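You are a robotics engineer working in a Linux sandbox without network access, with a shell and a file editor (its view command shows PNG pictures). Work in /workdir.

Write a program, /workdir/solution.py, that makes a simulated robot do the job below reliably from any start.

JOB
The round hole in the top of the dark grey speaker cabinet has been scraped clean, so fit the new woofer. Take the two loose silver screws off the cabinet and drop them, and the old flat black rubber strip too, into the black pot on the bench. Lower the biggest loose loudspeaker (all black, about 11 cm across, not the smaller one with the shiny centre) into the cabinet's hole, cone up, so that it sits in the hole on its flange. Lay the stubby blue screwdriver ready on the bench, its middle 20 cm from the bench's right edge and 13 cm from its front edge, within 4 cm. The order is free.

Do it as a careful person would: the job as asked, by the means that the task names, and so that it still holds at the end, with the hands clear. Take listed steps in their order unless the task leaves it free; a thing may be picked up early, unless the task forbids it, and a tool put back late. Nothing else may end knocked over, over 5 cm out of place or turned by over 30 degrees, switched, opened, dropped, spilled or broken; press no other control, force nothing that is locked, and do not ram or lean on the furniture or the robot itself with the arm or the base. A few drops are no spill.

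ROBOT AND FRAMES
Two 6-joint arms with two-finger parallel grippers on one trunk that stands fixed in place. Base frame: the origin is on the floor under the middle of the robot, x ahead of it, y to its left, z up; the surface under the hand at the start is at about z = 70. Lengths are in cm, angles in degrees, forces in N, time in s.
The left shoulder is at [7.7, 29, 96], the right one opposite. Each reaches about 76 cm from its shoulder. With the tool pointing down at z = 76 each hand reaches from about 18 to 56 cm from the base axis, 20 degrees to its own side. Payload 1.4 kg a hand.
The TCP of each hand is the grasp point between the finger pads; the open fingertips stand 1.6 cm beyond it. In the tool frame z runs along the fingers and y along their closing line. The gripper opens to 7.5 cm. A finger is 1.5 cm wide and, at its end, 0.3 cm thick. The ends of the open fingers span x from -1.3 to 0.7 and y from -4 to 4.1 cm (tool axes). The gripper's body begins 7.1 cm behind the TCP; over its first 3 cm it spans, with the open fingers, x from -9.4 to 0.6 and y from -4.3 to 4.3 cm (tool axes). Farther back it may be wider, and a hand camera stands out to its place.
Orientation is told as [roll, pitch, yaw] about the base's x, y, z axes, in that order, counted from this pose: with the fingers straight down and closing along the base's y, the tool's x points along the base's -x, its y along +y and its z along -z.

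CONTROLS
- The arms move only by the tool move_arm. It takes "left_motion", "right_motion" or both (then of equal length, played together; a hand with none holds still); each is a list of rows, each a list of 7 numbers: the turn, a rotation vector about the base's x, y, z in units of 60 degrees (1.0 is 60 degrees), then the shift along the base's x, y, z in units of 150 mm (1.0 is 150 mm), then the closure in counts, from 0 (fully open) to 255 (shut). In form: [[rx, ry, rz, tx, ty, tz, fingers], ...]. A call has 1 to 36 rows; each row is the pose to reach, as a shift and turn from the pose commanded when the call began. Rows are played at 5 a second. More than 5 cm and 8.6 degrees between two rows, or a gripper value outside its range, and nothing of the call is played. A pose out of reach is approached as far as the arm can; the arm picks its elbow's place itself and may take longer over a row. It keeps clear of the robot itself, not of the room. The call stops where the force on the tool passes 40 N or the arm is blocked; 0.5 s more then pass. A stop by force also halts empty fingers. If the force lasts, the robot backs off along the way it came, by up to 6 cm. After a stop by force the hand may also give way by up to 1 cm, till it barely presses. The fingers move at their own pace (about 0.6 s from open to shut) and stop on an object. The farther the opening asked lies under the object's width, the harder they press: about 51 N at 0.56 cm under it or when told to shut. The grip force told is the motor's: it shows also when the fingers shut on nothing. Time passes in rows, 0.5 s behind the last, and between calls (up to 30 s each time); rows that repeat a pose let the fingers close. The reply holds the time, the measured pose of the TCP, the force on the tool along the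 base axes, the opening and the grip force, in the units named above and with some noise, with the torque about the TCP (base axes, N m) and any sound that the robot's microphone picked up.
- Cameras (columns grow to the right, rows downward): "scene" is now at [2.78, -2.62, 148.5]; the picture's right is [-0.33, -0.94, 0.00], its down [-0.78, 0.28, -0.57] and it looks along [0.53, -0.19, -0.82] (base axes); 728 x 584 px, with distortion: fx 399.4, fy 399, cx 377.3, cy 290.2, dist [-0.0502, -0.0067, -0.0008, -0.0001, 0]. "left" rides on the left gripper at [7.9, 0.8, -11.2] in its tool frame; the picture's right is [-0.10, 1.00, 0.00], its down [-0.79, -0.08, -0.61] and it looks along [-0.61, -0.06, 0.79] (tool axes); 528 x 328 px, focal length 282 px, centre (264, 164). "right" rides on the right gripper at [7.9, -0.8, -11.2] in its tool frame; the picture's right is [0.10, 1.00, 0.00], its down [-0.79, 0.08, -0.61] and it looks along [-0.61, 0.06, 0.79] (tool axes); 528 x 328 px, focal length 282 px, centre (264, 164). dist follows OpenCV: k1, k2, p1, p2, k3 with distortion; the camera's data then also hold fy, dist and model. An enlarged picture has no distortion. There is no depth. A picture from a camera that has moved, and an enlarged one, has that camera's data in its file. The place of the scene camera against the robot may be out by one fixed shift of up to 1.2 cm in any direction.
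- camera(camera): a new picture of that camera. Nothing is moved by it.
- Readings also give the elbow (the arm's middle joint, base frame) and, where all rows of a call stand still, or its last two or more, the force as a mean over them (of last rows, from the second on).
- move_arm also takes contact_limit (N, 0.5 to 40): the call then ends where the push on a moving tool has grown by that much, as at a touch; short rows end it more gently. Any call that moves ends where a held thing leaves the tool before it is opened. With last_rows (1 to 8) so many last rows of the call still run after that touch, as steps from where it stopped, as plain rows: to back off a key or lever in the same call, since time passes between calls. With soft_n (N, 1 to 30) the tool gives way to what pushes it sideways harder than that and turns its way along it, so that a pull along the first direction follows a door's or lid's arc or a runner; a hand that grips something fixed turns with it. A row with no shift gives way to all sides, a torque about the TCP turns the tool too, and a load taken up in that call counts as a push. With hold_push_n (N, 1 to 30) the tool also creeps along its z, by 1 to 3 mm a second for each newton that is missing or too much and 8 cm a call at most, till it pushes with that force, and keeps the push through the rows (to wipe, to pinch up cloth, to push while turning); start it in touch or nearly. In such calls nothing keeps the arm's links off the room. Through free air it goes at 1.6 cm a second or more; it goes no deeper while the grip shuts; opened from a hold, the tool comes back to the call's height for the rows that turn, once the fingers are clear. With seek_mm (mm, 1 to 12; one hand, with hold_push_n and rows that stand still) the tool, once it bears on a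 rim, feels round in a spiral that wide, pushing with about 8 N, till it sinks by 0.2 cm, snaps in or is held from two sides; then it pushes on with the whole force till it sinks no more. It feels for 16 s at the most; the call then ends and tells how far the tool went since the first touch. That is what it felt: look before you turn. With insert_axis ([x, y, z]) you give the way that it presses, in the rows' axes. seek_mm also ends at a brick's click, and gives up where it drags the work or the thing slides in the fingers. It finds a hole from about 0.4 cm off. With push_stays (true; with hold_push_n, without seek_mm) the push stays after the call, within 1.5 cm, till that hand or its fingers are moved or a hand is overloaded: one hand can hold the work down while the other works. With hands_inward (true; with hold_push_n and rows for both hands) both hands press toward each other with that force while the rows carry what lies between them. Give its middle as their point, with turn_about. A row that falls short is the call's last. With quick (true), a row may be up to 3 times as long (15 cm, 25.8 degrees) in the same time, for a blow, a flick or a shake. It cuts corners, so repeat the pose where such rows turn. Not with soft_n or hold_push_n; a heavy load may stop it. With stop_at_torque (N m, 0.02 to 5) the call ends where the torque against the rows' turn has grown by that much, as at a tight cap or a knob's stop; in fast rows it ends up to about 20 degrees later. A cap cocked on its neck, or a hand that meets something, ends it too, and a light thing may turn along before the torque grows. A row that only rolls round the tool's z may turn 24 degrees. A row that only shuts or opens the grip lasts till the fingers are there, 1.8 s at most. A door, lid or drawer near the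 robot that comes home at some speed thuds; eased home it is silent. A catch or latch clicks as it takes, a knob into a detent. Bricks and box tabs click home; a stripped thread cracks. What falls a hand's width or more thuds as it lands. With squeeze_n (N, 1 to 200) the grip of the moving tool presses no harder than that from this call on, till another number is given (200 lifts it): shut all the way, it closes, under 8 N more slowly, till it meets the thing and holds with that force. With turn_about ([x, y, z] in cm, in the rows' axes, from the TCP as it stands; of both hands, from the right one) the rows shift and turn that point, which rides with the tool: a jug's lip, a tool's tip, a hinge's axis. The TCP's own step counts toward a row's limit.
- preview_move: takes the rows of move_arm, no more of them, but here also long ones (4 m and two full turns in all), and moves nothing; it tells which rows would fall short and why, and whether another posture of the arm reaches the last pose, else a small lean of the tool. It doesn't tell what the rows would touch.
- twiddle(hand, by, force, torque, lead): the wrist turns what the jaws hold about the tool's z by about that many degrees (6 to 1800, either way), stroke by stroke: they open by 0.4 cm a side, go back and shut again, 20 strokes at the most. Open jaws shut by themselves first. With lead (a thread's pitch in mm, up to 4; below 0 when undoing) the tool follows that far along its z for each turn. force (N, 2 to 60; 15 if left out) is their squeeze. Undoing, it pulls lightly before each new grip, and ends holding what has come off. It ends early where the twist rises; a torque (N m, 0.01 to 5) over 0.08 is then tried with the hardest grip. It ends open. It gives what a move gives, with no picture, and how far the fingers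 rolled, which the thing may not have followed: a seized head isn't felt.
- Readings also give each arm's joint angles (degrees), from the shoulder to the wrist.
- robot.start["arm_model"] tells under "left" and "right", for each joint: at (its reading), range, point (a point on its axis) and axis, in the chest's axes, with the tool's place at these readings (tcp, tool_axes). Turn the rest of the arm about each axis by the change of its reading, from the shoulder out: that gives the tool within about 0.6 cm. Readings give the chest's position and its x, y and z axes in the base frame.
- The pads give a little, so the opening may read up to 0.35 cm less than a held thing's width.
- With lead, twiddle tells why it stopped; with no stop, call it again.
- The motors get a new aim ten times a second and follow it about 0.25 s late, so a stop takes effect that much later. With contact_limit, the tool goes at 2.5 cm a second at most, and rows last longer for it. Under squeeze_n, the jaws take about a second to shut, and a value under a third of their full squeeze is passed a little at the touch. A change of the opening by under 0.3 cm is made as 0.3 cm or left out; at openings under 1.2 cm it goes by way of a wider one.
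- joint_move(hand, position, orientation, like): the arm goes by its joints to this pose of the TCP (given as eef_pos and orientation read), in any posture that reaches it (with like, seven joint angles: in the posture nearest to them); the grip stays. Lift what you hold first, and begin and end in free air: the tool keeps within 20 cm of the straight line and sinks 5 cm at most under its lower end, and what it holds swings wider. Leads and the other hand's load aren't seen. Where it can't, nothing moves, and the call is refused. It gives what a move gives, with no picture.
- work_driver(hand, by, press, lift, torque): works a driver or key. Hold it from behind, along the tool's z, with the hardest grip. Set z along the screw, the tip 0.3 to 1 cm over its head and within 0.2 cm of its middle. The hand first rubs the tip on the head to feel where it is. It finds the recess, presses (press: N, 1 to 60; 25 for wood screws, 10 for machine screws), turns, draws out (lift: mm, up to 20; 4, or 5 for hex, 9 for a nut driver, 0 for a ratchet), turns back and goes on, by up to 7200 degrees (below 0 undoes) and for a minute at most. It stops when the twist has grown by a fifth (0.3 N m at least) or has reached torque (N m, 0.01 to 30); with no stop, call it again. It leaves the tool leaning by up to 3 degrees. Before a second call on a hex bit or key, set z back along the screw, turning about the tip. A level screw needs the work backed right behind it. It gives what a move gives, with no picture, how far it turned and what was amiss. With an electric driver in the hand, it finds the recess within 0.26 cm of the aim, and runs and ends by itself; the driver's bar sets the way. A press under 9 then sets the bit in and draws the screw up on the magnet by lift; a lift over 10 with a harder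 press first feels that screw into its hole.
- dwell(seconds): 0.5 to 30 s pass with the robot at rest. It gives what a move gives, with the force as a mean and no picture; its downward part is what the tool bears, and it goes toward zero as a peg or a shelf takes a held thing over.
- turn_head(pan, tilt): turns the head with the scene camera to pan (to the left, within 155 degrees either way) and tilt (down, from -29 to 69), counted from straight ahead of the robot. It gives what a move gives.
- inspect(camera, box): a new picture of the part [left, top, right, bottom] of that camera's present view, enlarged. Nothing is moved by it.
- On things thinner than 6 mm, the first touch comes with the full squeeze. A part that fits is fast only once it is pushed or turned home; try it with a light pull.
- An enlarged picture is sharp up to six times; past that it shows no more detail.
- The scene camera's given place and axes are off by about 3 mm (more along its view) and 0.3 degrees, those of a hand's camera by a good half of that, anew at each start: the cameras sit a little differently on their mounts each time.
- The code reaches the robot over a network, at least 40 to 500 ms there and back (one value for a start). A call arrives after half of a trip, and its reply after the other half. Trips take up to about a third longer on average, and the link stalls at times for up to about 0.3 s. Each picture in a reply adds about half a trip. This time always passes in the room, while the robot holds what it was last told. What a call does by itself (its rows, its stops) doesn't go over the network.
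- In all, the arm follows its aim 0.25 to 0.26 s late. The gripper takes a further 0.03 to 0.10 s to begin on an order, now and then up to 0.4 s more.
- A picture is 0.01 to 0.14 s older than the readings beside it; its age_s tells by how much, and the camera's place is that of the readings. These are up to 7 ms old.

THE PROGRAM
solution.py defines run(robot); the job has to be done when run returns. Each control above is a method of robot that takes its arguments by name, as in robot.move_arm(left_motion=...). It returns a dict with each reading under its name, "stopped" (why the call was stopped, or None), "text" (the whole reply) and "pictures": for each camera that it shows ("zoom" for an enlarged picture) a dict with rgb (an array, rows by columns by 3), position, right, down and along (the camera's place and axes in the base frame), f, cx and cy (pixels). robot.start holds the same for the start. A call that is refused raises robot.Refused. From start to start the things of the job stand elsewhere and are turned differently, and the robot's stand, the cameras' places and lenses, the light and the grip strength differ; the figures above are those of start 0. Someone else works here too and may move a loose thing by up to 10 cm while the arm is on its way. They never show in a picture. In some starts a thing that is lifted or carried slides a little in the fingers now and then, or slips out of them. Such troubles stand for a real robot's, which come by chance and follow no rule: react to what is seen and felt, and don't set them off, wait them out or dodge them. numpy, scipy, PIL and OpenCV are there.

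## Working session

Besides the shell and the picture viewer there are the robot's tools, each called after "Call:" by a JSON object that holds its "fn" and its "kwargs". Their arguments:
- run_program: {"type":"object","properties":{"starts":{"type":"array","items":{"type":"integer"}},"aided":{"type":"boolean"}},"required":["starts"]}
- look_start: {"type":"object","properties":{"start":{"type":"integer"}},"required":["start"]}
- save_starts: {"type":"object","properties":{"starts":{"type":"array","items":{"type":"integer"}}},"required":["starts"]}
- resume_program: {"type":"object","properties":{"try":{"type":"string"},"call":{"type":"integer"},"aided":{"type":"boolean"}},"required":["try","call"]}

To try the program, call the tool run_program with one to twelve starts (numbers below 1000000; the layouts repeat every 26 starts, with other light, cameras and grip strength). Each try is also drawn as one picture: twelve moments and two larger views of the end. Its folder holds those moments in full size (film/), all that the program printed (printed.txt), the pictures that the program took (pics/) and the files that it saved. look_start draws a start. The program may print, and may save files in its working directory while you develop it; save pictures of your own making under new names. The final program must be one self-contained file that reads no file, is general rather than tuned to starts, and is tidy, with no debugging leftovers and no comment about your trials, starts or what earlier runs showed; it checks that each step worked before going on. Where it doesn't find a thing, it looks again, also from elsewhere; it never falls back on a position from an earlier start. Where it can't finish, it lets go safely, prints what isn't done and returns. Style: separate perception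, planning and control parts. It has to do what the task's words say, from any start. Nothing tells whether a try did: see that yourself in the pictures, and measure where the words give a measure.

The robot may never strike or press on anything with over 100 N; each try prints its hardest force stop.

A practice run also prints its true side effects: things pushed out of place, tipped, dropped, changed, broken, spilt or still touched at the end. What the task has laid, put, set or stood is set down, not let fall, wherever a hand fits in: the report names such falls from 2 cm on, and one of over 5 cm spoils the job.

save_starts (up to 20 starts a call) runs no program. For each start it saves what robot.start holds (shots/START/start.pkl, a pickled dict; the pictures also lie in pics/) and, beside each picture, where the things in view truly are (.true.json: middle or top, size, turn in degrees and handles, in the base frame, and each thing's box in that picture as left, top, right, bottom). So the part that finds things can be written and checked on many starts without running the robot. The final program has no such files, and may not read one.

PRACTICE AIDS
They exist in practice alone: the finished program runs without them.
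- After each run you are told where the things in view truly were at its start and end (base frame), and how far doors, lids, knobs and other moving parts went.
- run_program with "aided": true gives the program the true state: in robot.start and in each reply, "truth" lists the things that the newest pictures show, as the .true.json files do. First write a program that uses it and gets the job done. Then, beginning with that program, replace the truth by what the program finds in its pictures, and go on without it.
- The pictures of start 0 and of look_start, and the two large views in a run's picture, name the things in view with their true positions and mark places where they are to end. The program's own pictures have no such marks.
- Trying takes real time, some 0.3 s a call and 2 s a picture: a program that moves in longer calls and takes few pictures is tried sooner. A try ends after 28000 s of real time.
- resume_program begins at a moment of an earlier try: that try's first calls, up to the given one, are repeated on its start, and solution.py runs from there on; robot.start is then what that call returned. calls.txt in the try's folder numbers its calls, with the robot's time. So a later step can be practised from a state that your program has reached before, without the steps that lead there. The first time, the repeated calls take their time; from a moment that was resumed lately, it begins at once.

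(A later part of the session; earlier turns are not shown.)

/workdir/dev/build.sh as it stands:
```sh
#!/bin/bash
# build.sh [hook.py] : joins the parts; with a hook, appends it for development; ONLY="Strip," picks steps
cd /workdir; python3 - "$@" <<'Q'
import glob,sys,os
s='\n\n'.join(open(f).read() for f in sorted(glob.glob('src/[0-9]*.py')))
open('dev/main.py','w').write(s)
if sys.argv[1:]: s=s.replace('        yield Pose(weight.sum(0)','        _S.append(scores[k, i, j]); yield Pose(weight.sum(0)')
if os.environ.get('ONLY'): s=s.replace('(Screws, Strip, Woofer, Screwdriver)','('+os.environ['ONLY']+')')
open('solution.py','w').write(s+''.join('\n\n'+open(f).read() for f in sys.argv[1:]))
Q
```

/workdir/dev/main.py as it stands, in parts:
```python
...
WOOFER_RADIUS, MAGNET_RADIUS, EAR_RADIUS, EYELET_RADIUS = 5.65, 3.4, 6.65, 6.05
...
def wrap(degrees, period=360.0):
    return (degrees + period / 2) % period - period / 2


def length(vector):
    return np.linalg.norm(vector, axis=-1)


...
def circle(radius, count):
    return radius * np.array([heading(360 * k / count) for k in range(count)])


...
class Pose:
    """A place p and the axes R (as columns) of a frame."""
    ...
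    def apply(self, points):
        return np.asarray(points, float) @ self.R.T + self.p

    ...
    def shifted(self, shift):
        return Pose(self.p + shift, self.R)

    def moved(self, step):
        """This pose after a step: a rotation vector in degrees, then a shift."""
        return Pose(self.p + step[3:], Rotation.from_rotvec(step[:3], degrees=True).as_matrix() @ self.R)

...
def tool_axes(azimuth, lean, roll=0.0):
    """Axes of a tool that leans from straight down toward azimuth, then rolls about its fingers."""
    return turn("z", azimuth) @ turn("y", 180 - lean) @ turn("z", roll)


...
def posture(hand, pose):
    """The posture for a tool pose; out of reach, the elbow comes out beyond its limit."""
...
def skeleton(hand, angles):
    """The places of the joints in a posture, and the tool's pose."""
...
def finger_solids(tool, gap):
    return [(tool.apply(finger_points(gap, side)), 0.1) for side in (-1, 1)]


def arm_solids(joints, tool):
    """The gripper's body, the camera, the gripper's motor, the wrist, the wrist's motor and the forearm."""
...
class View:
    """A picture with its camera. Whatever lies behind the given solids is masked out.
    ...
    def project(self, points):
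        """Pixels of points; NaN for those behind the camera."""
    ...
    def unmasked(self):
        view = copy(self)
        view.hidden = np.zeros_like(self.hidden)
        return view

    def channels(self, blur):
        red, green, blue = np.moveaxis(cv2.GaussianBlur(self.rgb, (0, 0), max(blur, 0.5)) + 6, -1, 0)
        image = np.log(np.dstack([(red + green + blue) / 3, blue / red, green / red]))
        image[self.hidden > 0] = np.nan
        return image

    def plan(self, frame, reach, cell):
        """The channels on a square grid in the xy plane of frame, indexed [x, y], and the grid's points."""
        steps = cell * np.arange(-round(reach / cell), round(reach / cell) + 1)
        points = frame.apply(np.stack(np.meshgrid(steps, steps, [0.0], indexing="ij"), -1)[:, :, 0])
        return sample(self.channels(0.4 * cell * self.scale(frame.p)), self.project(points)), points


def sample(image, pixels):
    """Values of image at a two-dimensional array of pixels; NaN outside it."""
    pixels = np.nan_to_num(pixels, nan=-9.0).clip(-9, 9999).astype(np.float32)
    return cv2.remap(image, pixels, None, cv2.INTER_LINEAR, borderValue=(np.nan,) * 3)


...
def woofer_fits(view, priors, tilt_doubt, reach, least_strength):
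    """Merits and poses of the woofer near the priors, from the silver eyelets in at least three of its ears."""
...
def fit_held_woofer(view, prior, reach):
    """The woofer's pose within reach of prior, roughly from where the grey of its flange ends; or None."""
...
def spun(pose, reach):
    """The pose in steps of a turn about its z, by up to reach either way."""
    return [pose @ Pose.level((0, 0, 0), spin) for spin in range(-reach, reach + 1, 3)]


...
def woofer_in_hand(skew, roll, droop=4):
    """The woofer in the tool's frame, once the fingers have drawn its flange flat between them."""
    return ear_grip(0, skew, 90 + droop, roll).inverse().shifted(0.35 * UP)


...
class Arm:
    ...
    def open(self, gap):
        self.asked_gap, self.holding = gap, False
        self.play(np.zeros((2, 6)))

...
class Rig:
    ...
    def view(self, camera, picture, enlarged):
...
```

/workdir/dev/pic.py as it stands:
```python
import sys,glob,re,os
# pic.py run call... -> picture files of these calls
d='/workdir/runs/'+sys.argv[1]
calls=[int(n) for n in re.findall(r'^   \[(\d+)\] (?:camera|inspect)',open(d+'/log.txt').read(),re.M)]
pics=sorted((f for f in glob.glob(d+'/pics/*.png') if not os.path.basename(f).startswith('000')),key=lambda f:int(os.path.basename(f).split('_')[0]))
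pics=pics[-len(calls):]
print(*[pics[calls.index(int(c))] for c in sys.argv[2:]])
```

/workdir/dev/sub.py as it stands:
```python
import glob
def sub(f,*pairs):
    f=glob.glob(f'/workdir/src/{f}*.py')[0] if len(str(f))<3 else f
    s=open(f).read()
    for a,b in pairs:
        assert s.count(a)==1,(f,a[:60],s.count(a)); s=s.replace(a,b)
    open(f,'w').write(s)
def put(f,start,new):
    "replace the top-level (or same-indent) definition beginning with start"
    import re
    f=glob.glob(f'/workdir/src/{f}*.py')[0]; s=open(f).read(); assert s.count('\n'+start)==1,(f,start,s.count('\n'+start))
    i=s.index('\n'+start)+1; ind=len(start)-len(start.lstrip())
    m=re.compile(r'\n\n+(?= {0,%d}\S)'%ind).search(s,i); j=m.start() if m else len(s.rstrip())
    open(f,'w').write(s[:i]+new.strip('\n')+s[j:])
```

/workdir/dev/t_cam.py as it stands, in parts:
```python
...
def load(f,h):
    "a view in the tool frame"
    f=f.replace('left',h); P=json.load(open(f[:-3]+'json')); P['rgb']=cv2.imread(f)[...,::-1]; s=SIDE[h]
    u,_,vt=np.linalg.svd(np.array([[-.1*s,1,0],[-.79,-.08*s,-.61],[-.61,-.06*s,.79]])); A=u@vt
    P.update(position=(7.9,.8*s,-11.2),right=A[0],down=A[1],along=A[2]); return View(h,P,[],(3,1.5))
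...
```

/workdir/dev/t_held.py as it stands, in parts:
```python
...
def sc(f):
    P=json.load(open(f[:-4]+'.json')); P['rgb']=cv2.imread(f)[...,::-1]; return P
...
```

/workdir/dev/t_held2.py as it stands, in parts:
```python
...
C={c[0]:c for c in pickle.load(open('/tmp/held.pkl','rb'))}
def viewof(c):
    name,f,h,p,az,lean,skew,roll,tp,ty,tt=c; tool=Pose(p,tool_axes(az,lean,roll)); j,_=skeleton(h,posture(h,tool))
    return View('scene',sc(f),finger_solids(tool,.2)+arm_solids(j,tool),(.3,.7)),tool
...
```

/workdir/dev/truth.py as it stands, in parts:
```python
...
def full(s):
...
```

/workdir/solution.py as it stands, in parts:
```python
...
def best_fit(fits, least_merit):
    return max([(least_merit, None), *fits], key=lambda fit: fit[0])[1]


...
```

```bash
cd /workdir && python3 -c "
import sys; sys.path.insert(0,'dev')
from truth import full
print(full(409))"; grep -n "def fit_held_woofer" -B45 -A40 src/2_perception.py; ls runs/060_start409/pics | head -40; cat dev/t_held4.py
```

```text
{'yaw': 0.0, 'hole': array([68.8, -3.7, 86.9]), 'cab': array([70.7, -2.3, 86.9]), 'screws': [array([66.2,  3.2, 87.6]), array([70.7,  5.2, 87.6])], 'corner': array([ 26. , -22.2,  70. ]), 'goal': array([39. , -2.2, 70. ]), 'woofer': (array([34.9,  3.4, 72.4]), 104.0), 'strip': (array([37.5, 22. , 70.1]), 170.0), 'driver': (array([ 44.1, -11.8,  71.6]), 157.0), 'pot': (array([50.6, 25.3, 74.3]), -59.0), 'f': <function full.<locals>.<lambda> at 0x7fdfdaa94040>}
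369-    grey = np.median(cone, axis=0)
370-    spots, strengths = eyelet_spots(view, middle, grey, least_strength)
371-    spots, pairings = view.project(spots), {}
372-    for prior in priors:
373-        gaps = spots[:, None] - np.nan_to_num(view.project(prior.apply(eyelets)), nan=-999.0)
374-        for shift in gaps[length(gaps) < reach * scale]:
375-            merit = strengths[:, None] * (1 - (length(gaps - shift) / (0.9 * scale)) ** 2).clip(0)
376-            chosen = tuple(np.where(merit.max(0) > 0, merit.argmax(0), -1))
377-            if chosen.count(-1) <= 1 and merit.max(0).sum() > pairings.get(chosen, (0,))[0]:
378-                pairings[chosen] = merit.max(0).sum(), prior
379-
380-    for chosen, (_, prior) in pairings.items():
381-        used = np.array(chosen) >= 0
382-        found = np.array(chosen)[used]
383-
384-        def errors(trial):
385-            misses = view.project(trial.apply(eyelets[used])) - spots[found]
386-            return np.nan_to_num(misses, nan=999.0).ravel() / (0.025 * scale)
387-
388-        pose = fit_pose(prior, errors, doubts, prior)
389-        strain = np.sum(np.r_[errors(pose) / 3, prior.step_to(pose) / doubts] ** 2)
390-        rim = length((colours(pose, (4.4, 5.3)) - grey) * (0.2, 1, 1))
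391-        yield strengths[found].sum() - 0.02 * strain - 2 * np.mean(rim > 0.2), pose
392-
393-
394-def best_fit(fits, least_merit):
395-    return max([(least_merit, None), *fits], key=lambda fit: fit[0])[1]
396-
397-
398-def fit_woofer(view, priors, tilt_doubt, reach=3.2):
399-    """The woofer's pose if it shows within reach of one of the priors, or None."""
400-    return best_fit(woofer_fits(view, priors, tilt_doubt, reach, 0.1), 0.4)
401-
402-
403-def toppled(pose):
404-    return pose.tilt > TOPPLED_TILT / 2
405-
406-
407-def fit_toppled_woofer(view, near):
408-    """The woofer's pose if it lies on its side with its face in view, else None."""
409-    priors = [Pose(view.onto(near, TOPPLED_Z), turn("yz", (TOPPLED_TILT, azimuth))) for azimuth in range(0, 360, 15)]
410-    facing_camera = [prior for prior in priors if prior.local(view.origin)[2] > 0]
411-    return best_fit((fit for prior in facing_camera for fit in woofer_fits(view, spun(prior, 45), 5, 3, 0.3)), 1.2)
412-
413-
414:def fit_held_woofer(view, prior, reach):
415-    """The woofer's pose within reach of prior, roughly from where the grey of its flange ends; or None."""
416-    scale = view.scale(prior.p)
417-    image, grey = view.channels(0.06 * scale), np.nanmedian(view.unmasked().plan(prior, 3, 0.2)[0], axis=(0, 1))
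418-    strange = np.tanh(length((image - grey) * np.float32((1, 5, 5))) ** 2)
419-    shifts = np.array(list(product(np.arange(-reach, reach, 0.3), repeat=2))) * (1, 0.6)
420-
421-    def outline_fit(tilt):
422-        tilted = prior.moved(np.r_[tilt, 0, 0, 0, 0])
423-        cone, inner, outer = (view.project(tilted.apply(circle(WOOFER_RADIUS + out, 60))) + scale * shifts[:, None]
424-                              for out in (-1.25, -0.35, 0.35))
425-        contrast = np.tanh(length(sample(image, outer) - sample(image, inner)) / 0.25)
426-        support = np.nan_to_num(contrast - sample(strange, cone) - sample(strange, inner), nan=0.2).mean(1)
427-        return support.max(), tilted.shifted(shifts[support.argmax()] @ view.axes[:2])
428-
429-    rough = best_fit(map(outline_fit, product(range(-24, 25, 6), repeat=2)), 0.2)
430-    return rough and (fit_woofer(view, spun(rough, 45), tilt_doubt=3, reach=1.0) or rough)
431-
432-
433-def hole_filling(view, cabinet):
434-    """The share of the cabinet's hole in which something grey shows in place of the dark inside."""
435-    plan, points = view.plan(cabinet, 7.5, 0.25)
436-    radii = length(points - cabinet.p)
437-    light, cool, _ = (plan[radii < 4.3] - np.nanmedian(plan[(6.5 < radii) & (radii < 7.5)], axis=0)).T
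438-    return np.mean((light > -0.9) & (cool > -0.3))
439-
440-
441-def spun(pose, reach):
442-    """The pose in steps of a turn about its z, by up to reach either way."""
443-    return [pose @ Pose.level((0, 0, 0), spin) for spin in range(-reach, reach + 1, 3)]
444-
445-
446-def seek_woofer(view, prior):
447-    """The woofer's pose where prior may be several cm out, or None."""
448-    fits = (fit_woofer(view, spun(prior.shifted(shift @ view.axes), 12), view.tilt_doubt)
449-            for shift in (np.zeros(3), *circle(3, 6)))
450-    return next(filter(None, fits), None)
451-
452-
453-def confirm(view, pattern, near):
454-    """The pose of a thing on the bench if it shows clearly in a close view, else None."""
143_scene.json
143_scene.png
144_left.json
144_left.png
145_right.json
145_right.png
146_scene.json
146_scene.png
147_zoom.json
147_zoom.png
148_zoom.json
148_zoom.png
149_zoom.json
149_zoom.png
150_zoom.json
150_zoom.png
151_zoom.json
151_zoom.png
152_zoom.json
152_zoom.png
153_zoom.json
153_zoom.png
157_left.json
157_left.png
158_zoom.json
158_zoom.png
169_zoom.json
169_zoom.png
184_zoom.json
184_zoom.png
185_scene.json
185_scene.png
186_zoom.json
186_zoom.png
187_zoom.json
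187_zoom.png
188_zoom.json
188_zoom.png
189_zoom.json
189_zoom.png
import sys; sys.path.insert(0,'/workdir/dev')
from t_held2 import *
def new(c):
    v,tool=viewof(c); t=time.time(); r=fit_held_woofer(v,tool@woofer_in_hand(c[6],c[7],10),6); return 0,0,r,time.time()-t
def report(R):
    print('none',[n for n in R if not R[n][2]]); R={n:r for n,r in R.items() if r[2]}
    E={n:r[2].apply((0,0,-2.4))-C[n][8] for n,r in R.items()}; e=np.array(list(E.values()))
    far=sorted(E,key=lambda n:-length(E[n][:2]))[:9]
    print('far',*[f'{n} {E[n].round(1)} {R[n][0]:.2f}/{R[n][1]:.2f};' for n in far]); ok=length(e[:,:2])<2; print(ok.sum(),e[ok].mean(0),e[ok].std(0),'t',np.mean([r[3] for r in R.values()]).round(1),'merit',np.percentile([r[1] for r in R.values()],[0,5,25,50]),'tilt err',np.percentile([R[n][2].tilt-C[n][10] for n in R],[5,25,50,75,95]))
    ims=[]
    for n in far:
        v,_=viewof(C[n]); im=(255*(v.rgb[...,::-1]/255)**.6).astype(np.uint8).copy(); im[v.hidden>0]//=2
        for u in v.project(R[n][2].apply(circle(WOOFER_RADIUS,48))): cv2.circle(im,tuple(map(int,u)),2,(0,0,255),-1)
        cv2.putText(im,n+f' t{C[n][10]}',(4,18),0,.7,(0,255,255),2); ims.append(cv2.resize(im,(400,320),interpolation=cv2.INTER_AREA))
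    cv2.imwrite('/tmp/h.png',np.vstack([np.hstack(ims[k:k+3]) for k in range(0,len(ims),3)]))
if __name__=='__main__':
    R=dict(zip(C,Pool().map(new,list(C.values())))); report(R); pickle.dump(R,open('/tmp/held_new.pkl','wb'))
```

```bash
cd /workdir && cat dev/t_held2.py | head -50; sed -n 335,372p src/2_perception.py; grep -n "inspect" runs/060_start409/calls.txt | tail -22; ls runs/060_start409/pics | tail -40 | grep png | tr '\n' ' '
```

```text
import sys; sys.path.insert(0,'/workdir/dev')
from t_held import *
if not os.path.exists('/tmp/held.pkl'): pickle.dump(list(held_cases()),open('/tmp/held.pkl','wb'))
C={c[0]:c for c in pickle.load(open('/tmp/held.pkl','rb'))}
def viewof(c):
    name,f,h,p,az,lean,skew,roll,tp,ty,tt=c; tool=Pose(p,tool_axes(az,lean,roll)); j,_=skeleton(h,posture(h,tool))
    return View('scene',sc(f),finger_solids(tool,.2)+arm_solids(j,tool),(.3,.7)),tool
if __name__=='__main__':
  ims=[]
  for n in sys.argv[1:]:
    c=C[n]; v,tool=viewof(c); im=(255*(v.rgb[...,::-1]/255)**.6).astype(np.uint8).copy()
    G=[tool@woofer_in_hand(c[6]+s,c[7],dr) for dr,s in product((6,16),(0,-35,35,-70,70))]
    F=sorted((x for g in G for x in woofer_fits(v,spun(g,45),3,1.,.25)),key=lambda x:-x[0])
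    for u in v.project(Pose.level(c[8]+2.4*UP,c[9]+45).apply(circle(EYELET_RADIUS,4))): cv2.circle(im,tuple(map(int,u)),12,(0,255,0),1)
    if F:
        for u in v.project(F[0][1].apply(circle(EYELET_RADIUS,4))): cv2.circle(im,tuple(map(int,u)),15,(0,0,255),1)
    cv2.putText(im,n+f' t{c[10]}',(4,18),0,.7,(0,255,255),2); ims.append(cv2.resize(im,(500,400),interpolation=cv2.INTER_AREA))
  while len(ims)%3: ims.append(0*ims[0])
  cv2.imwrite('/tmp/h.png',np.vstack([np.hstack(ims[k:k+3]) for k in range(0,len(ims),3)]))


def eyelet_spots(view, plane, grey, least_strength):
    """Places and strengths of the small pale rings on an even, grey ground in a plane."""
    cell = 0.05
    plan, points = view.unmasked().plan(plane, 10, cell)
    plan = np.nan_to_num(plan - grey, nan=2.0)
    ring, ground = ring_kernel(0.12, 0.26, cell), ring_kernel(0.34, 0.48, cell)
    around = cv2.filter2D(plan, -1, ground)
    uneven = cv2.filter2D(plan[..., LIGHT] ** 2, -1, ground) - around[..., LIGHT] ** 2
    paler = np.tanh(cv2.morphologyEx(plan[..., LIGHT], cv2.MORPH_TOPHAT, np.ones((13, 13), np.uint8)) / 0.35)
    shape = cv2.filter2D(paler, -1, ring) - cv2.filter2D(paler, -1, ground)
    strength = (shape - 0.5 * np.sqrt(uneven.clip(0)) - length(around[..., COOL:])
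                - (abs(around[..., LIGHT]) - 0.5).clip(0))
    peaks = (shape == cv2.dilate(shape, np.ones((11, 11), np.uint8))) & (strength > least_strength)
    slopes = np.stack(np.gradient(shape), -1)[peaks]
    bends = np.stack([ndimage.correlate1d(shape, (-1, 2, -1), axis) for axis in (0, 1)], -1)[peaks]
    return points[peaks] + cell * slopes / (bends + 1e-6) @ plane.R[:, :2].T, strength[peaks]


def woofer_fits(view, priors, tilt_doubt, reach, least_strength):
    """Merits and poses of the woofer near the priors, from the silver eyelets in at least three of its ears."""
    doubts = np.array([tilt_doubt, tilt_doubt, 30, 3, 3, view.height_doubt])
    middle, eyelets = priors[len(priors) // 2], circle(EYELET_RADIUS, 4)
    scale = view.scale(middle.p)
    image = view.channels(0.1 * scale)

    def colours(pose, radii):
        values = sample(image, view.project(pose.apply([circle(radius, 36) for radius in radii]))).reshape(-1, 3)
        return values[np.isfinite(values[:, LIGHT])]

    cone = colours(middle, (2.0, 3.0, 4.0))
    if len(cone) < 30:
        return
    grey = np.median(cone, axis=0)
    spots, strengths = eyelet_spots(view, middle, grey, least_strength)
    spots, pairings = view.project(spots), {}
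    for prior in priors:
152:152 349.6 s inspect
153:153 349.8 s inspect
154:154 350.6 s inspect
155:155 351.1 s inspect
158:158 383.6 s inspect
174:174 428.1 s inspect
189:189 495.9 s inspect
191:191 496.6 s inspect
192:192 496.9 s inspect
193:193 497.7 s inspect
194:194 498.2 s inspect
197:197 523.2 s inspect
206:206 550.1 s inspect
217:217 574.6 s inspect
225:225 641.5 s inspect
227:227 642.2 s inspect
228:228 642.5 s inspect
229:229 643.5 s inspect
230:230 644.0 s inspect
233:233 668.7 s inspect
243:243 696.8 s inspect
256:256 732.3 s inspect
193_zoom.png 211_zoom.png 228_zoom.png 229_scene.png 230_zoom.png 231_zoom.png 232_zoom.png 233_zoom.png 237_zoom.png 246_zoom.png 258_zoom.png 268_zoom.png 269_scene.png 270_zoom.png 271_zoom.png 272_zoom.png 273_zoom.png 276_zoom.png 287_zoom.png 301_zoom.png 
```

View /workdir/runs/060_start409/pics/169_zoom.png

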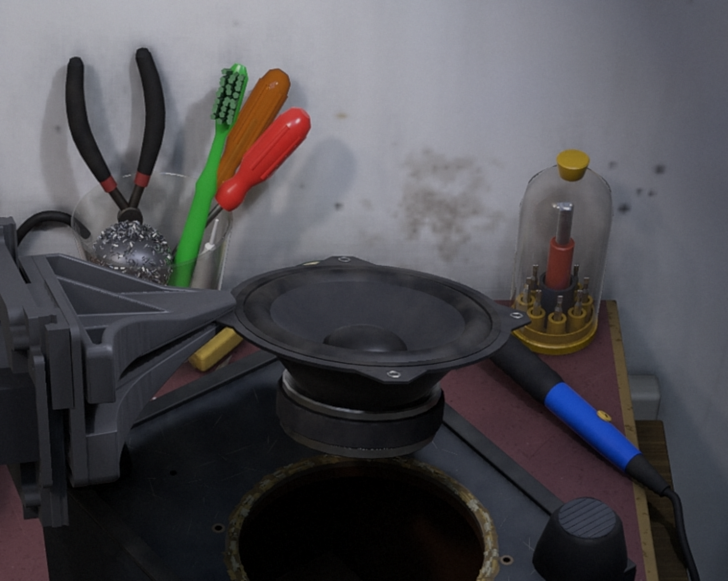

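```bash
cd /workdir && bash dev/build.sh && cat dev/t_held.py | head -40; cat > /tmp/a.py <<'Q'
import sys; sys.path.insert(0,'/workdir/dev')
from t_held import *
ims=[]
for f,p,az,lean,skew in (('060_start409/pics/169_zoom',(70.4,3.58,99.06),-75,88,20),('060_start409/pics/211_zoom',(69.41,2.02,102.25),-79,93,0)):
    tool=Pose(np.array(p),tool_axes(az,lean,90)); j,_=skeleton('left',posture('left',tool))
    v=View('scene',sc('/workdir/runs/'+f+'.png'),finger_solids(tool,.2)+arm_solids(j,tool),(.3,.7))
    r=fit_held_woofer(v,tool@woofer_in_hand(skew,90,10),6); print(r.p,r.yaw,r.tilt)
    im=(255*(v.rgb[...,::-1]/255)**.6).astype(np.uint8).copy()
    for u in v.project(r.apply(circle(EYELET_RADIUS,4))): cv2.circle(im,tuple(map(int,u)),9,(0,0,255),1)
    for u in v.project(r.apply(circle(WOOFER_RADIUS,48))): cv2.circle(im,tuple(map(int,u)),1,(0,255,0),-1)
    c=v.project(r.p).astype(int); ims.append(cv2.resize(im[c[1]-100:c[1]+150,c[0]-200:c[0]+200],None,fx=1.7,fy=1.7))
cv2.imwrite('/tmp/h.png',np.hstack(ims))
Q
python3 /tmp/a.py
```

```text
import sys,time,pickle; sys.path.insert(0,'/workdir/dev')
from t_hw import *
from multiprocessing import Pool
def sc(f):
    P=json.load(open(f[:-4]+'.json')); P['rgb']=cv2.imread(f)[...,::-1]; return P
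def held_cases():
  for d in sorted(glob.glob('/workdir/runs/0[3-9]*')):
    if not os.path.exists(d+'/log.txt'): continue
    L=open(d+'/log.txt').read()
    for m in re.finditer(r'\] (.) \d+r .*-> \[([^\]]*)\] az(\S+)/(\S+) F \[.*\] gap (0\.[123]\d?) .*\n(?:.*(?:turn_head|camera|TRUE).*\n)*.*\[(\d+)\] inspect scene\n((?:.*TRUE.*\n)*)(?=.*fit_woofer)',L):
        t=re.findall(r'TRUE new four-inch woofer \[(.*?)\] (\S+) (\S+)',L[:m.end()]); p=re.findall(r'plan reach it \(\S+ \(\w+ <.*?> (\S+) (\S+?)[ )]',L[:m.start()])
        if not t or not p: continue
        f=subprocess.check_output(['python3','/workdir/dev/pic.py',d.split('/')[-1],m[6]],text=True).strip()
        if os.path.exists(f): yield d.split('/')[-1].replace('_start','/')+':'+m[6],f,{'l':'left','r':'right'}[m[1]],np.array(m[2].split(),float),float(m[3]),float(m[4]),int(p[-1][0]),int(p[-1][1]),np.array(eval(t[-1][0])),float(t[-1][1]),float(t[-1][2])
def one(c):
    name,f,h,p,az,lean,skew,roll,tp,ty,tt=c; tool=Pose(p,tool_axes(az,lean,roll)); j,_=skeleton(h,posture(h,tool))
    v=View('scene',sc(f),finger_solids(tool,.2)+arm_solids(j,tool),(.3,.7)); t=time.time()
    G=[tool@woofer_in_hand(skew+s,roll,dr) for dr,s in product((6,16),(0,-35,35,-70,70))]
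    F=sorted((x for g in G for x in woofer_fits(v,spun(g,45),3,1.,float(sys.argv[1]))),key=lambda x:-x[0])
    ok=lambda w:abs(wrap(w.yaw-ty-45,90))<5 and length((w.apply((0,0,-2.4))-tp)[:2])<1.8
    good=[m for m,w in F if ok(w)]; bad=[m for m,w in F if not ok(w)]
    return name,max(good,default=0),max(bad,default=0),time.time()-t,(F[0][1].apply((0,0,-2.4))-tp if F else np.zeros(3))
if __name__=='__main__':
    R=Pool().map(one,list(held_cases())); print(len(R),'time',np.mean([r[3] for r in R]),'err sd',np.std([r[4] for r in R],0),np.mean([r[4] for r in R],0))
    print(' '.join(f'{r[0]} {r[1]:.1f}/{r[2]:.1f}' for r in sorted(R,key=lambda r:r[1]-r[2])[:14])); print(np.percentile([r[1] for r in R],[5,25,50]),np.percentile([r[2] for r in R],[50,75,95,100]))
[68.45 -2.8  99.26] 91.5118892477991 22.969364291731228
[ 71.46  -4.45 100.17] 103.28337364830023 13.729850809119759
```

View /tmp/h.png

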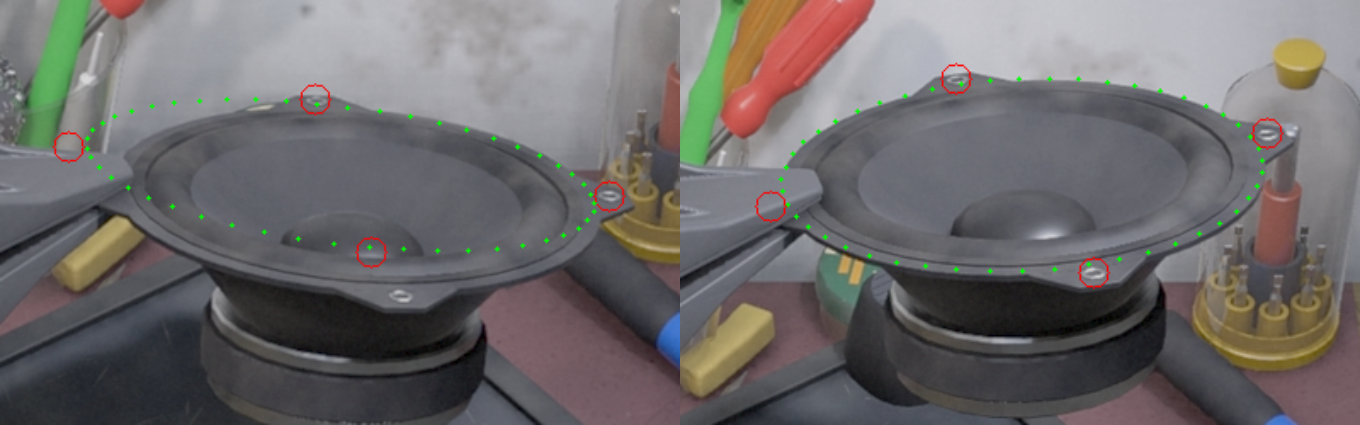

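```bash
cd /workdir && grep -n "lifted" src/6_job.py && diff <(cat solution.py) dev/main.py && echo same
```

```text
215:    lifted = askew = False
218:        if self.lifted:
251:        self.lifted = True
360:    lifted = False      # and not laid down since; where it slips out, it is laid anew
365:        return length(miss[:2]) < DRIVER_TOLERANCE and not self.lifted
377:        self.lifted = True
383:        self.lifted = False
same
```

```bash
cd /workdir && rm -f /tmp/held.pkl && cat > dev/t_held5.py <<'Q'
import sys; sys.path.insert(0,'/workdir/dev')
from t_held2 import *
def roughs(view,prior,reach):
    scale = view.scale(prior.p)
    image, grey = view.channels(0.06 * scale), np.nanmedian(view.unmasked().plan(prior, 3, 0.2)[0], axis=(0, 1))
    strange = np.tanh(length((image - grey) * np.float32((1, 5, 5))) ** 2)
    shifts = np.array(list(product(np.arange(-reach, reach, 0.3), repeat=2))) * (1, 0.6)
    def sup(tilted,shifts):
        cone, inner, outer = (view.project(tilted.apply(circle(WOOFER_RADIUS + out, 60))) + scale * shifts[:, None] for out in (-1.25, -0.35, 0.35))
        contrast = np.tanh(length(sample(image, outer) - sample(image, inner)) / 0.25)
        return np.nan_to_num(contrast - sample(strange, cone) - sample(strange, inner), nan=0.2).mean(1)
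    def outline_fit(tilt):
        tilted = prior.moved(np.r_[tilt, 0, 0, 0, 0]); support=sup(tilted,shifts)
        return support.max(), tilted.shifted(shifts[support.argmax()] @ view.axes[:2])
    return sorted(map(outline_fit, product(range(-24, 25, 6), repeat=2)),key=lambda f:-f[0]),lambda p:sup(p,np.zeros((1,2)))[0]
def one(a):
    n,k=a; c=list(C[n]); rng=np.random.default_rng(k); c[3]=c[3]+rng.normal(0,.15,3)*(k>0); c[5]+=rng.normal(0,1.5)*(k>0)
    v,tool=viewof(c); R,sup=roughs(v,tool@woofer_in_hand(c[6],c[7],10),6); out=[]
    for i,(s,r) in enumerate(R[:5]):
        for reach in (1.,2.):
            out+=[(i,reach,m,sup(p),p.apply((0,0,-2.4))-c[8],abs(wrap(p.yaw-c[9]-45,90)),p.tilt-c[10]) for m,p in woofer_fits(v,spun(r,45),3,reach,.1) if m>0]
    return n,k,[(s,r.apply((0,0,-2.4))-c[8]) for s,r in R[:5]],out
if __name__=='__main__':
    print(len(C)); R=Pool().map(one,list(product(C,range(3)))); pickle.dump(R,open('/tmp/held5.pkl','wb'))
Q
nproc; time python3 dev/t_held5.py
```

```text
2
113
Still running in the background as job /tmp/bash_jobs.1000/7fc1a23c8915 (pid 15513).
```

```bash
ps aux | grep t_held5 | head; cat /tmp/bash_jobs.1000/7fc1a23c8915/std*
```

```text
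agent    15965  0.0  0.0   4320  2632 ?        S    15:46   0:00 grep t_held5
2
113
```

```bash
for i in $(seq 55); do [ -f /tmp/bash_jobs.1000/7fc1a23c8915/rc ] && break; sleep 10; done; cat /tmp/bash_jobs.1000/7fc1a23c8915/std*; ps aux | grep t_held5 | head -4 | cut -c1-100
```

```text
2
113
agent    16246  0.0  0.0   4320  2620 ?        S    16:06   0:00 grep t_held5
```

```bash
for i in $(seq 55); do [ -f /tmp/bash_jobs.1000/7fc1a23c8915/rc ] && break; sleep 10; done; cd /workdir; cat > /tmp/b.py <<'Q'
import pickle,numpy as np
R=pickle.load(open('/tmp/held5.pkl','rb'))
def ev(name,K,reach,w,least,show=False):
    E=[]
    for n,k,ro,out in R:
        c=[(m+w*s,e,y) for i,r,m,s,e,y,t in out if i<K and r==reach and m>least]
        if ro[0][0]<.2: E.append((n,k,None,'none')); continue
        best=max(c+[(.4+w*(ro[0][0]-.15),ro[0][1],-1)],key=lambda x:x[0]); E.append((n,k,best[1],best[2]))
    d=np.array([np.hypot(*e[2][:2]) for e in E if e[2] is not None])
    print(name,K,reach,w,'none',sum(e[2] is None for e in E),'rough',sum(e[3]==-1 for e in E),'>1.5',(d>1.5).sum(),'>2',(d>2).sum(),'yaw>5',sum(e[3]!='none' and e[3]>5 for e in E),'rms',np.sqrt((d.clip(max=3)**2).mean()).round(3))
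    if show: print([(e[0],e[1],e[2].round(1).tolist(),round(e[3])) for e in E if e[2] is not None and np.hypot(*e[2][:2])>1.6],[e[:2] for e in E if e[2] is None])
ev('now',1,1.,0,.4,True)
for K in (1,3,5):
  for reach in (1.,2.):
    for w in (0,1,2,4): ev('',K,reach,w,.2)
Q
python3 /tmp/b.py
```

```text
now 1 1.0 0 none 1 rough 5 >1.5 33 >2 15 yaw>5 11 rms 1.121
[('036/138:150', 0, [-1.2, -1.0, -0.6], 1), ('040/140:109', 0, [2.6, -1.6, -3.1], 6), ('040/145:117', 1, [-4.3, 0.7, 2.6], 5), ('042/150:115', 1, [2.0, -0.4, -1.7], 3), ('046/173:115', 1, [3.6, 0.6, -2.6], 6), ('046/175:136', 0, [-1.7, -0.0, -0.1], 0), ('046/175:136', 1, [-1.7, -0.0, -0.0], 0), ('046/175:136', 2, [-1.7, -0.0, -0.0], 0), ('049/189:185', 1, [-1.6, -0.9, -0.5], 2), ('049/189:185', 2, [-1.6, -0.9, -0.5], 2), ('049/236:125', 1, [-10.2, -1.5, -1.5], -1), ('049/236:125', 2, [-9.5, -1.2, -1.9], -1), ('057/324:118', 2, [-2.4, -1.0, 1.0], 0), ('058/335:114', 0, [2.3, -1.8, -3.8], 3), ('058/335:114', 1, [1.7, -1.2, -2.1], 2), ('058/335:114', 2, [1.7, -1.2, -2.1], 2), ('060/409:21', 0, [-3.4, 1.1, 2.7], 6), ('060/409:21', 1, [-3.4, 1.1, 2.7], 6), ('060/409:21', 2, [-3.4, 1.1, 2.7], 7), ('060/409:57', 1, [-3.0, 1.1, 2.1], 6), ('060/409:100', 1, [-2.9, 1.1, 2.4], 1)] [('049/236:125', 0)]
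 1 1.0 0 none 1 rough 5 >1.5 33 >2 15 yaw>5 11 rms 1.121
 1 1.0 1 none 1 rough 5 >1.5 36 >2 17 yaw>5 14 rms 1.149
 1 1.0 2 none 1 rough 5 >1.5 37 >2 18 yaw>5 14 rms 1.154
 1 1.0 4 none 1 rough 5 >1.5 34 >2 13 yaw>5 9 rms 1.116
 1 2.0 0 none 1 rough 5 >1.5 35 >2 17 yaw>5 14 rms 1.132
 1 2.0 1 none 1 rough 5 >1.5 36 >2 17 yaw>5 14 rms 1.149
 1 2.0 2 none 1 rough 5 >1.5 37 >2 18 yaw>5 14 rms 1.154
 1 2.0 4 none 1 rough 5 >1.5 33 >2 12 yaw>5 9 rms 1.105
 3 1.0 0 none 1 rough 4 >1.5 29 >2 6 yaw>5 7 rms 1.052
 3 1.0 1 none 1 rough 5 >1.5 27 >2 6 yaw>5 4 rms 1.044
 3 1.0 2 none 1 rough 5 >1.5 27 >2 6 yaw>5 3 rms 1.045
 3 1.0 4 none 1 rough 5 >1.5 27 >2 7 yaw>5 0 rms 1.036
 3 2.0 0 none 1 rough 4 >1.5 29 >2 5 yaw>5 7 rms 1.046
 3 2.0 1 none 1 rough 5 >1.5 27 >2 5 yaw>5 4 rms 1.037
 3 2.0 2 none 1 rough 5 >1.5 27 >2 5 yaw>5 3 rms 1.039
 3 2.0 4 none 1 rough 5 >1.5 27 >2 6 yaw>5 0 rms 1.03
 5 1.0 0 none 1 rough 4 >1.5 30 >2 6 yaw>5 8 rms 1.051
 5 1.0 1 none 1 rough 5 >1.5 28 >2 6 yaw>5 4 rms 1.044
 5 1.0 2 none 1 rough 5 >1.5 28 >2 6 yaw>5 3 rms 1.045
 5 1.0 4 none 1 rough 5 >1.5 27 >2 7 yaw>5 0 rms 1.036
 5 2.0 0 none 1 rough 4 >1.5 29 >2 5 yaw>5 6 rms 1.044
 5 2.0 1 none 1 rough 5 >1.5 28 >2 5 yaw>5 4 rms 1.038
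 5 2.0 2 none 1 rough 5 >1.5 28 >2 5 yaw>5 3 rms 1.039
 5 2.0 4 none 1 rough 5 >1.5 27 >2 6 yaw>5 0 rms 1.029
```

```bash
cd /workdir; cat >> /tmp/b.py <<'Q'
print('-----')
ev('',3,2.,4,.2,True)
def ev2(K,reach,w,bonus,least):
    E=[]
    for n,k,ro,out in R:
        c=[(m+w*s,e,y) for i,r,m,s,e,y,t in out if i<K and r==reach]+[(bonus+w*ro[0][0],ro[0][1],-1)]
        best=max(c,key=lambda x:x[0]); E.append((n,k,best[1] if best[0]>least else None,best[2],best[0]))
    d=np.array([np.hypot(*e[2][:2]) for e in E if e[2] is not None])
    print(K,reach,w,bonus,'none',sum(e[2] is None for e in E),'rough',sum(e[3]==-1 for e in E),'>2',(d>2).sum(),'yaw>5',sum(e[3]>5 for e in E),'rms',np.sqrt((d.clip(max=3)**2).mean()).round(3),sorted((round(float(e[4]),2),e[0]) for e in E)[:8])
for w in (3,4,5): ev2(3,2.,w,0,.25*w)
Q
python3 /tmp/b.py | sed -n '/-----/,$p'
```

```text
-----
 3 2.0 4 none 1 rough 5 >1.5 27 >2 6 yaw>5 0 rms 1.03
[('036/138:150', 0, [-1.2, -1.0, -0.6], 1), ('046/175:136', 0, [-1.7, -0.0, -0.1], 0), ('046/175:136', 1, [-1.7, -0.0, -0.0], 0), ('046/175:136', 2, [-1.7, -0.0, -0.0], 0), ('049/186:148', 1, [2.8, -0.8, -2.9], 4), ('049/189:185', 0, [-1.6, -0.9, -0.5], 2), ('049/189:185', 1, [-1.6, -0.9, -0.5], 2), ('049/189:185', 2, [-1.6, -0.9, -0.5], 2), ('049/236:125', 1, [-10.2, -1.5, -1.5], -1), ('049/236:125', 2, [-9.5, -1.2, -1.9], -1), ('058/335:114', 2, [-1.7, -0.5, -0.4], 1), ('060/409:21', 0, [-2.0, 0.6, 1.0], 1), ('060/409:21', 1, [-1.9, 0.6, 0.9], 1), ('060/409:57', 1, [2.7, -0.1, -2.1], 4)] [('049/236:125', 0)]
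3 2.0 3 0 none 3 rough 5 >2 3 yaw>5 2 rms 1.004 [(0.28, '049/236:125'), (0.6, '049/236:125'), (0.6, '049/236:125'), (1.07, '049/262:415'), (1.11, '049/262:415'), (1.12, '049/262:415'), (2.34, '040/146:118'), (2.56, '060/409:21')]
3 2.0 4 0 none 3 rough 6 >2 4 yaw>5 0 rms 1.007 [(0.29, '049/236:125'), (0.8, '049/236:125'), (0.8, '049/236:125'), (1.42, '049/262:415'), (1.48, '049/262:415'), (1.49, '049/262:415'), (2.76, '040/146:118'), (3.24, '040/146:118')]
3 2.0 5 0 none 3 rough 6 >2 4 yaw>5 0 rms 1.007 [(0.36, '049/236:125'), (1.0, '049/236:125'), (1.0, '049/236:125'), (1.78, '049/262:415'), (1.85, '049/262:415'), (1.87, '049/262:415'), (3.18, '040/146:118'), (3.71, '040/146:118')]
```

```bash
cd /workdir && python3 - <<'Q'
import sys; sys.path.insert(0,'dev')
from sub import put
put('2','def fit_held_woofer','''
def fit_held_woofer(view, prior, reach):
    """The woofer's pose within reach of prior, from where the grey of its flange ends and from its eyelets; or None."""
    scale = view.scale(prior.p)
    image, grey = view.channels(0.06 * scale), np.nanmedian(view.unmasked().plan(prior, 3, 0.2)[0], axis=(0, 1))
    strange = np.tanh(length((image - grey) * np.float32((1, 5, 5))) ** 2)

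    def outline_fit(pose, shifts):
        cone, inner, outer = (view.project(pose.apply(circle(WOOFER_RADIUS + out, 60))) + scale * shifts[:, None]
                              for out in (-1.25, -0.35, 0.35))
        contrast = np.tanh(length(sample(image, outer) - sample(image, inner)) / 0.25)
        merits = 4 * np.nan_to_num(contrast - sample(strange, cone) - sample(strange, inner), nan=0.2).mean(1)
        return merits.max(), pose.shifted(shifts[merits.argmax()] @ view.axes[:2])

    grid = np.array(list(product(np.arange(-reach, reach, 0.3), repeat=2))) * (1, 0.6)
    tilted = (prior.moved(np.r_[tilt, 0, 0, 0, 0]) for tilt in product(range(-24, 25, 6), repeat=2))
    rough = sorted((outline_fit(pose, grid) for pose in tilted), key=lambda fit: fit[0])[-3:]
    fine = [(merit + outline_fit(pose, np.zeros((1, 2)))[0], pose)
            for _, guess in rough for merit, pose in woofer_fits(view, spun(guess, 45), 3, 1.0, 0.1) if merit > 0]
    return best_fit(rough + fine, 1.0)
''')
Q
bash dev/build.sh; awk 'length>120{print FILENAME": "FNR}' solution.py; time python3 dev/t_held4.py
```

```text
none ['049/236:125']
far 060/409:21 [-2.   0.6  1. ] 0.00/0.00; 049/189:185 [-1.6 -0.9 -0.5] 0.00/0.00; 046/175:136 [-1.7 -0.  -0.1] 0.00/0.00; 036/138:150 [-1.2 -1.  -0.6] 0.00/0.00; 042/152:138 [-1.4 -0.6 -1.4] 0.00/0.00; 040/141:117 [-1.3 -0.9 -0.2] 0.00/0.00; 057/324:118 [-1.  -1.2 -0.3] 0.00/0.00; 057/334:141 [-1.5  0.1 -0.6] 0.00/0.00; 058/338:120 [-1.4 -0.5 -0.4] 0.00/0.00;
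111 [-0.41  0.05 -0.21] [0.64 0.61 0.41] t 3.0 merit [0. 0. 0. 0.] tilt err [-0.62 -0.27  0.    0.19  0.56]
real	2m52.648s
user	5m35.183s
sys	0m3.935s
```

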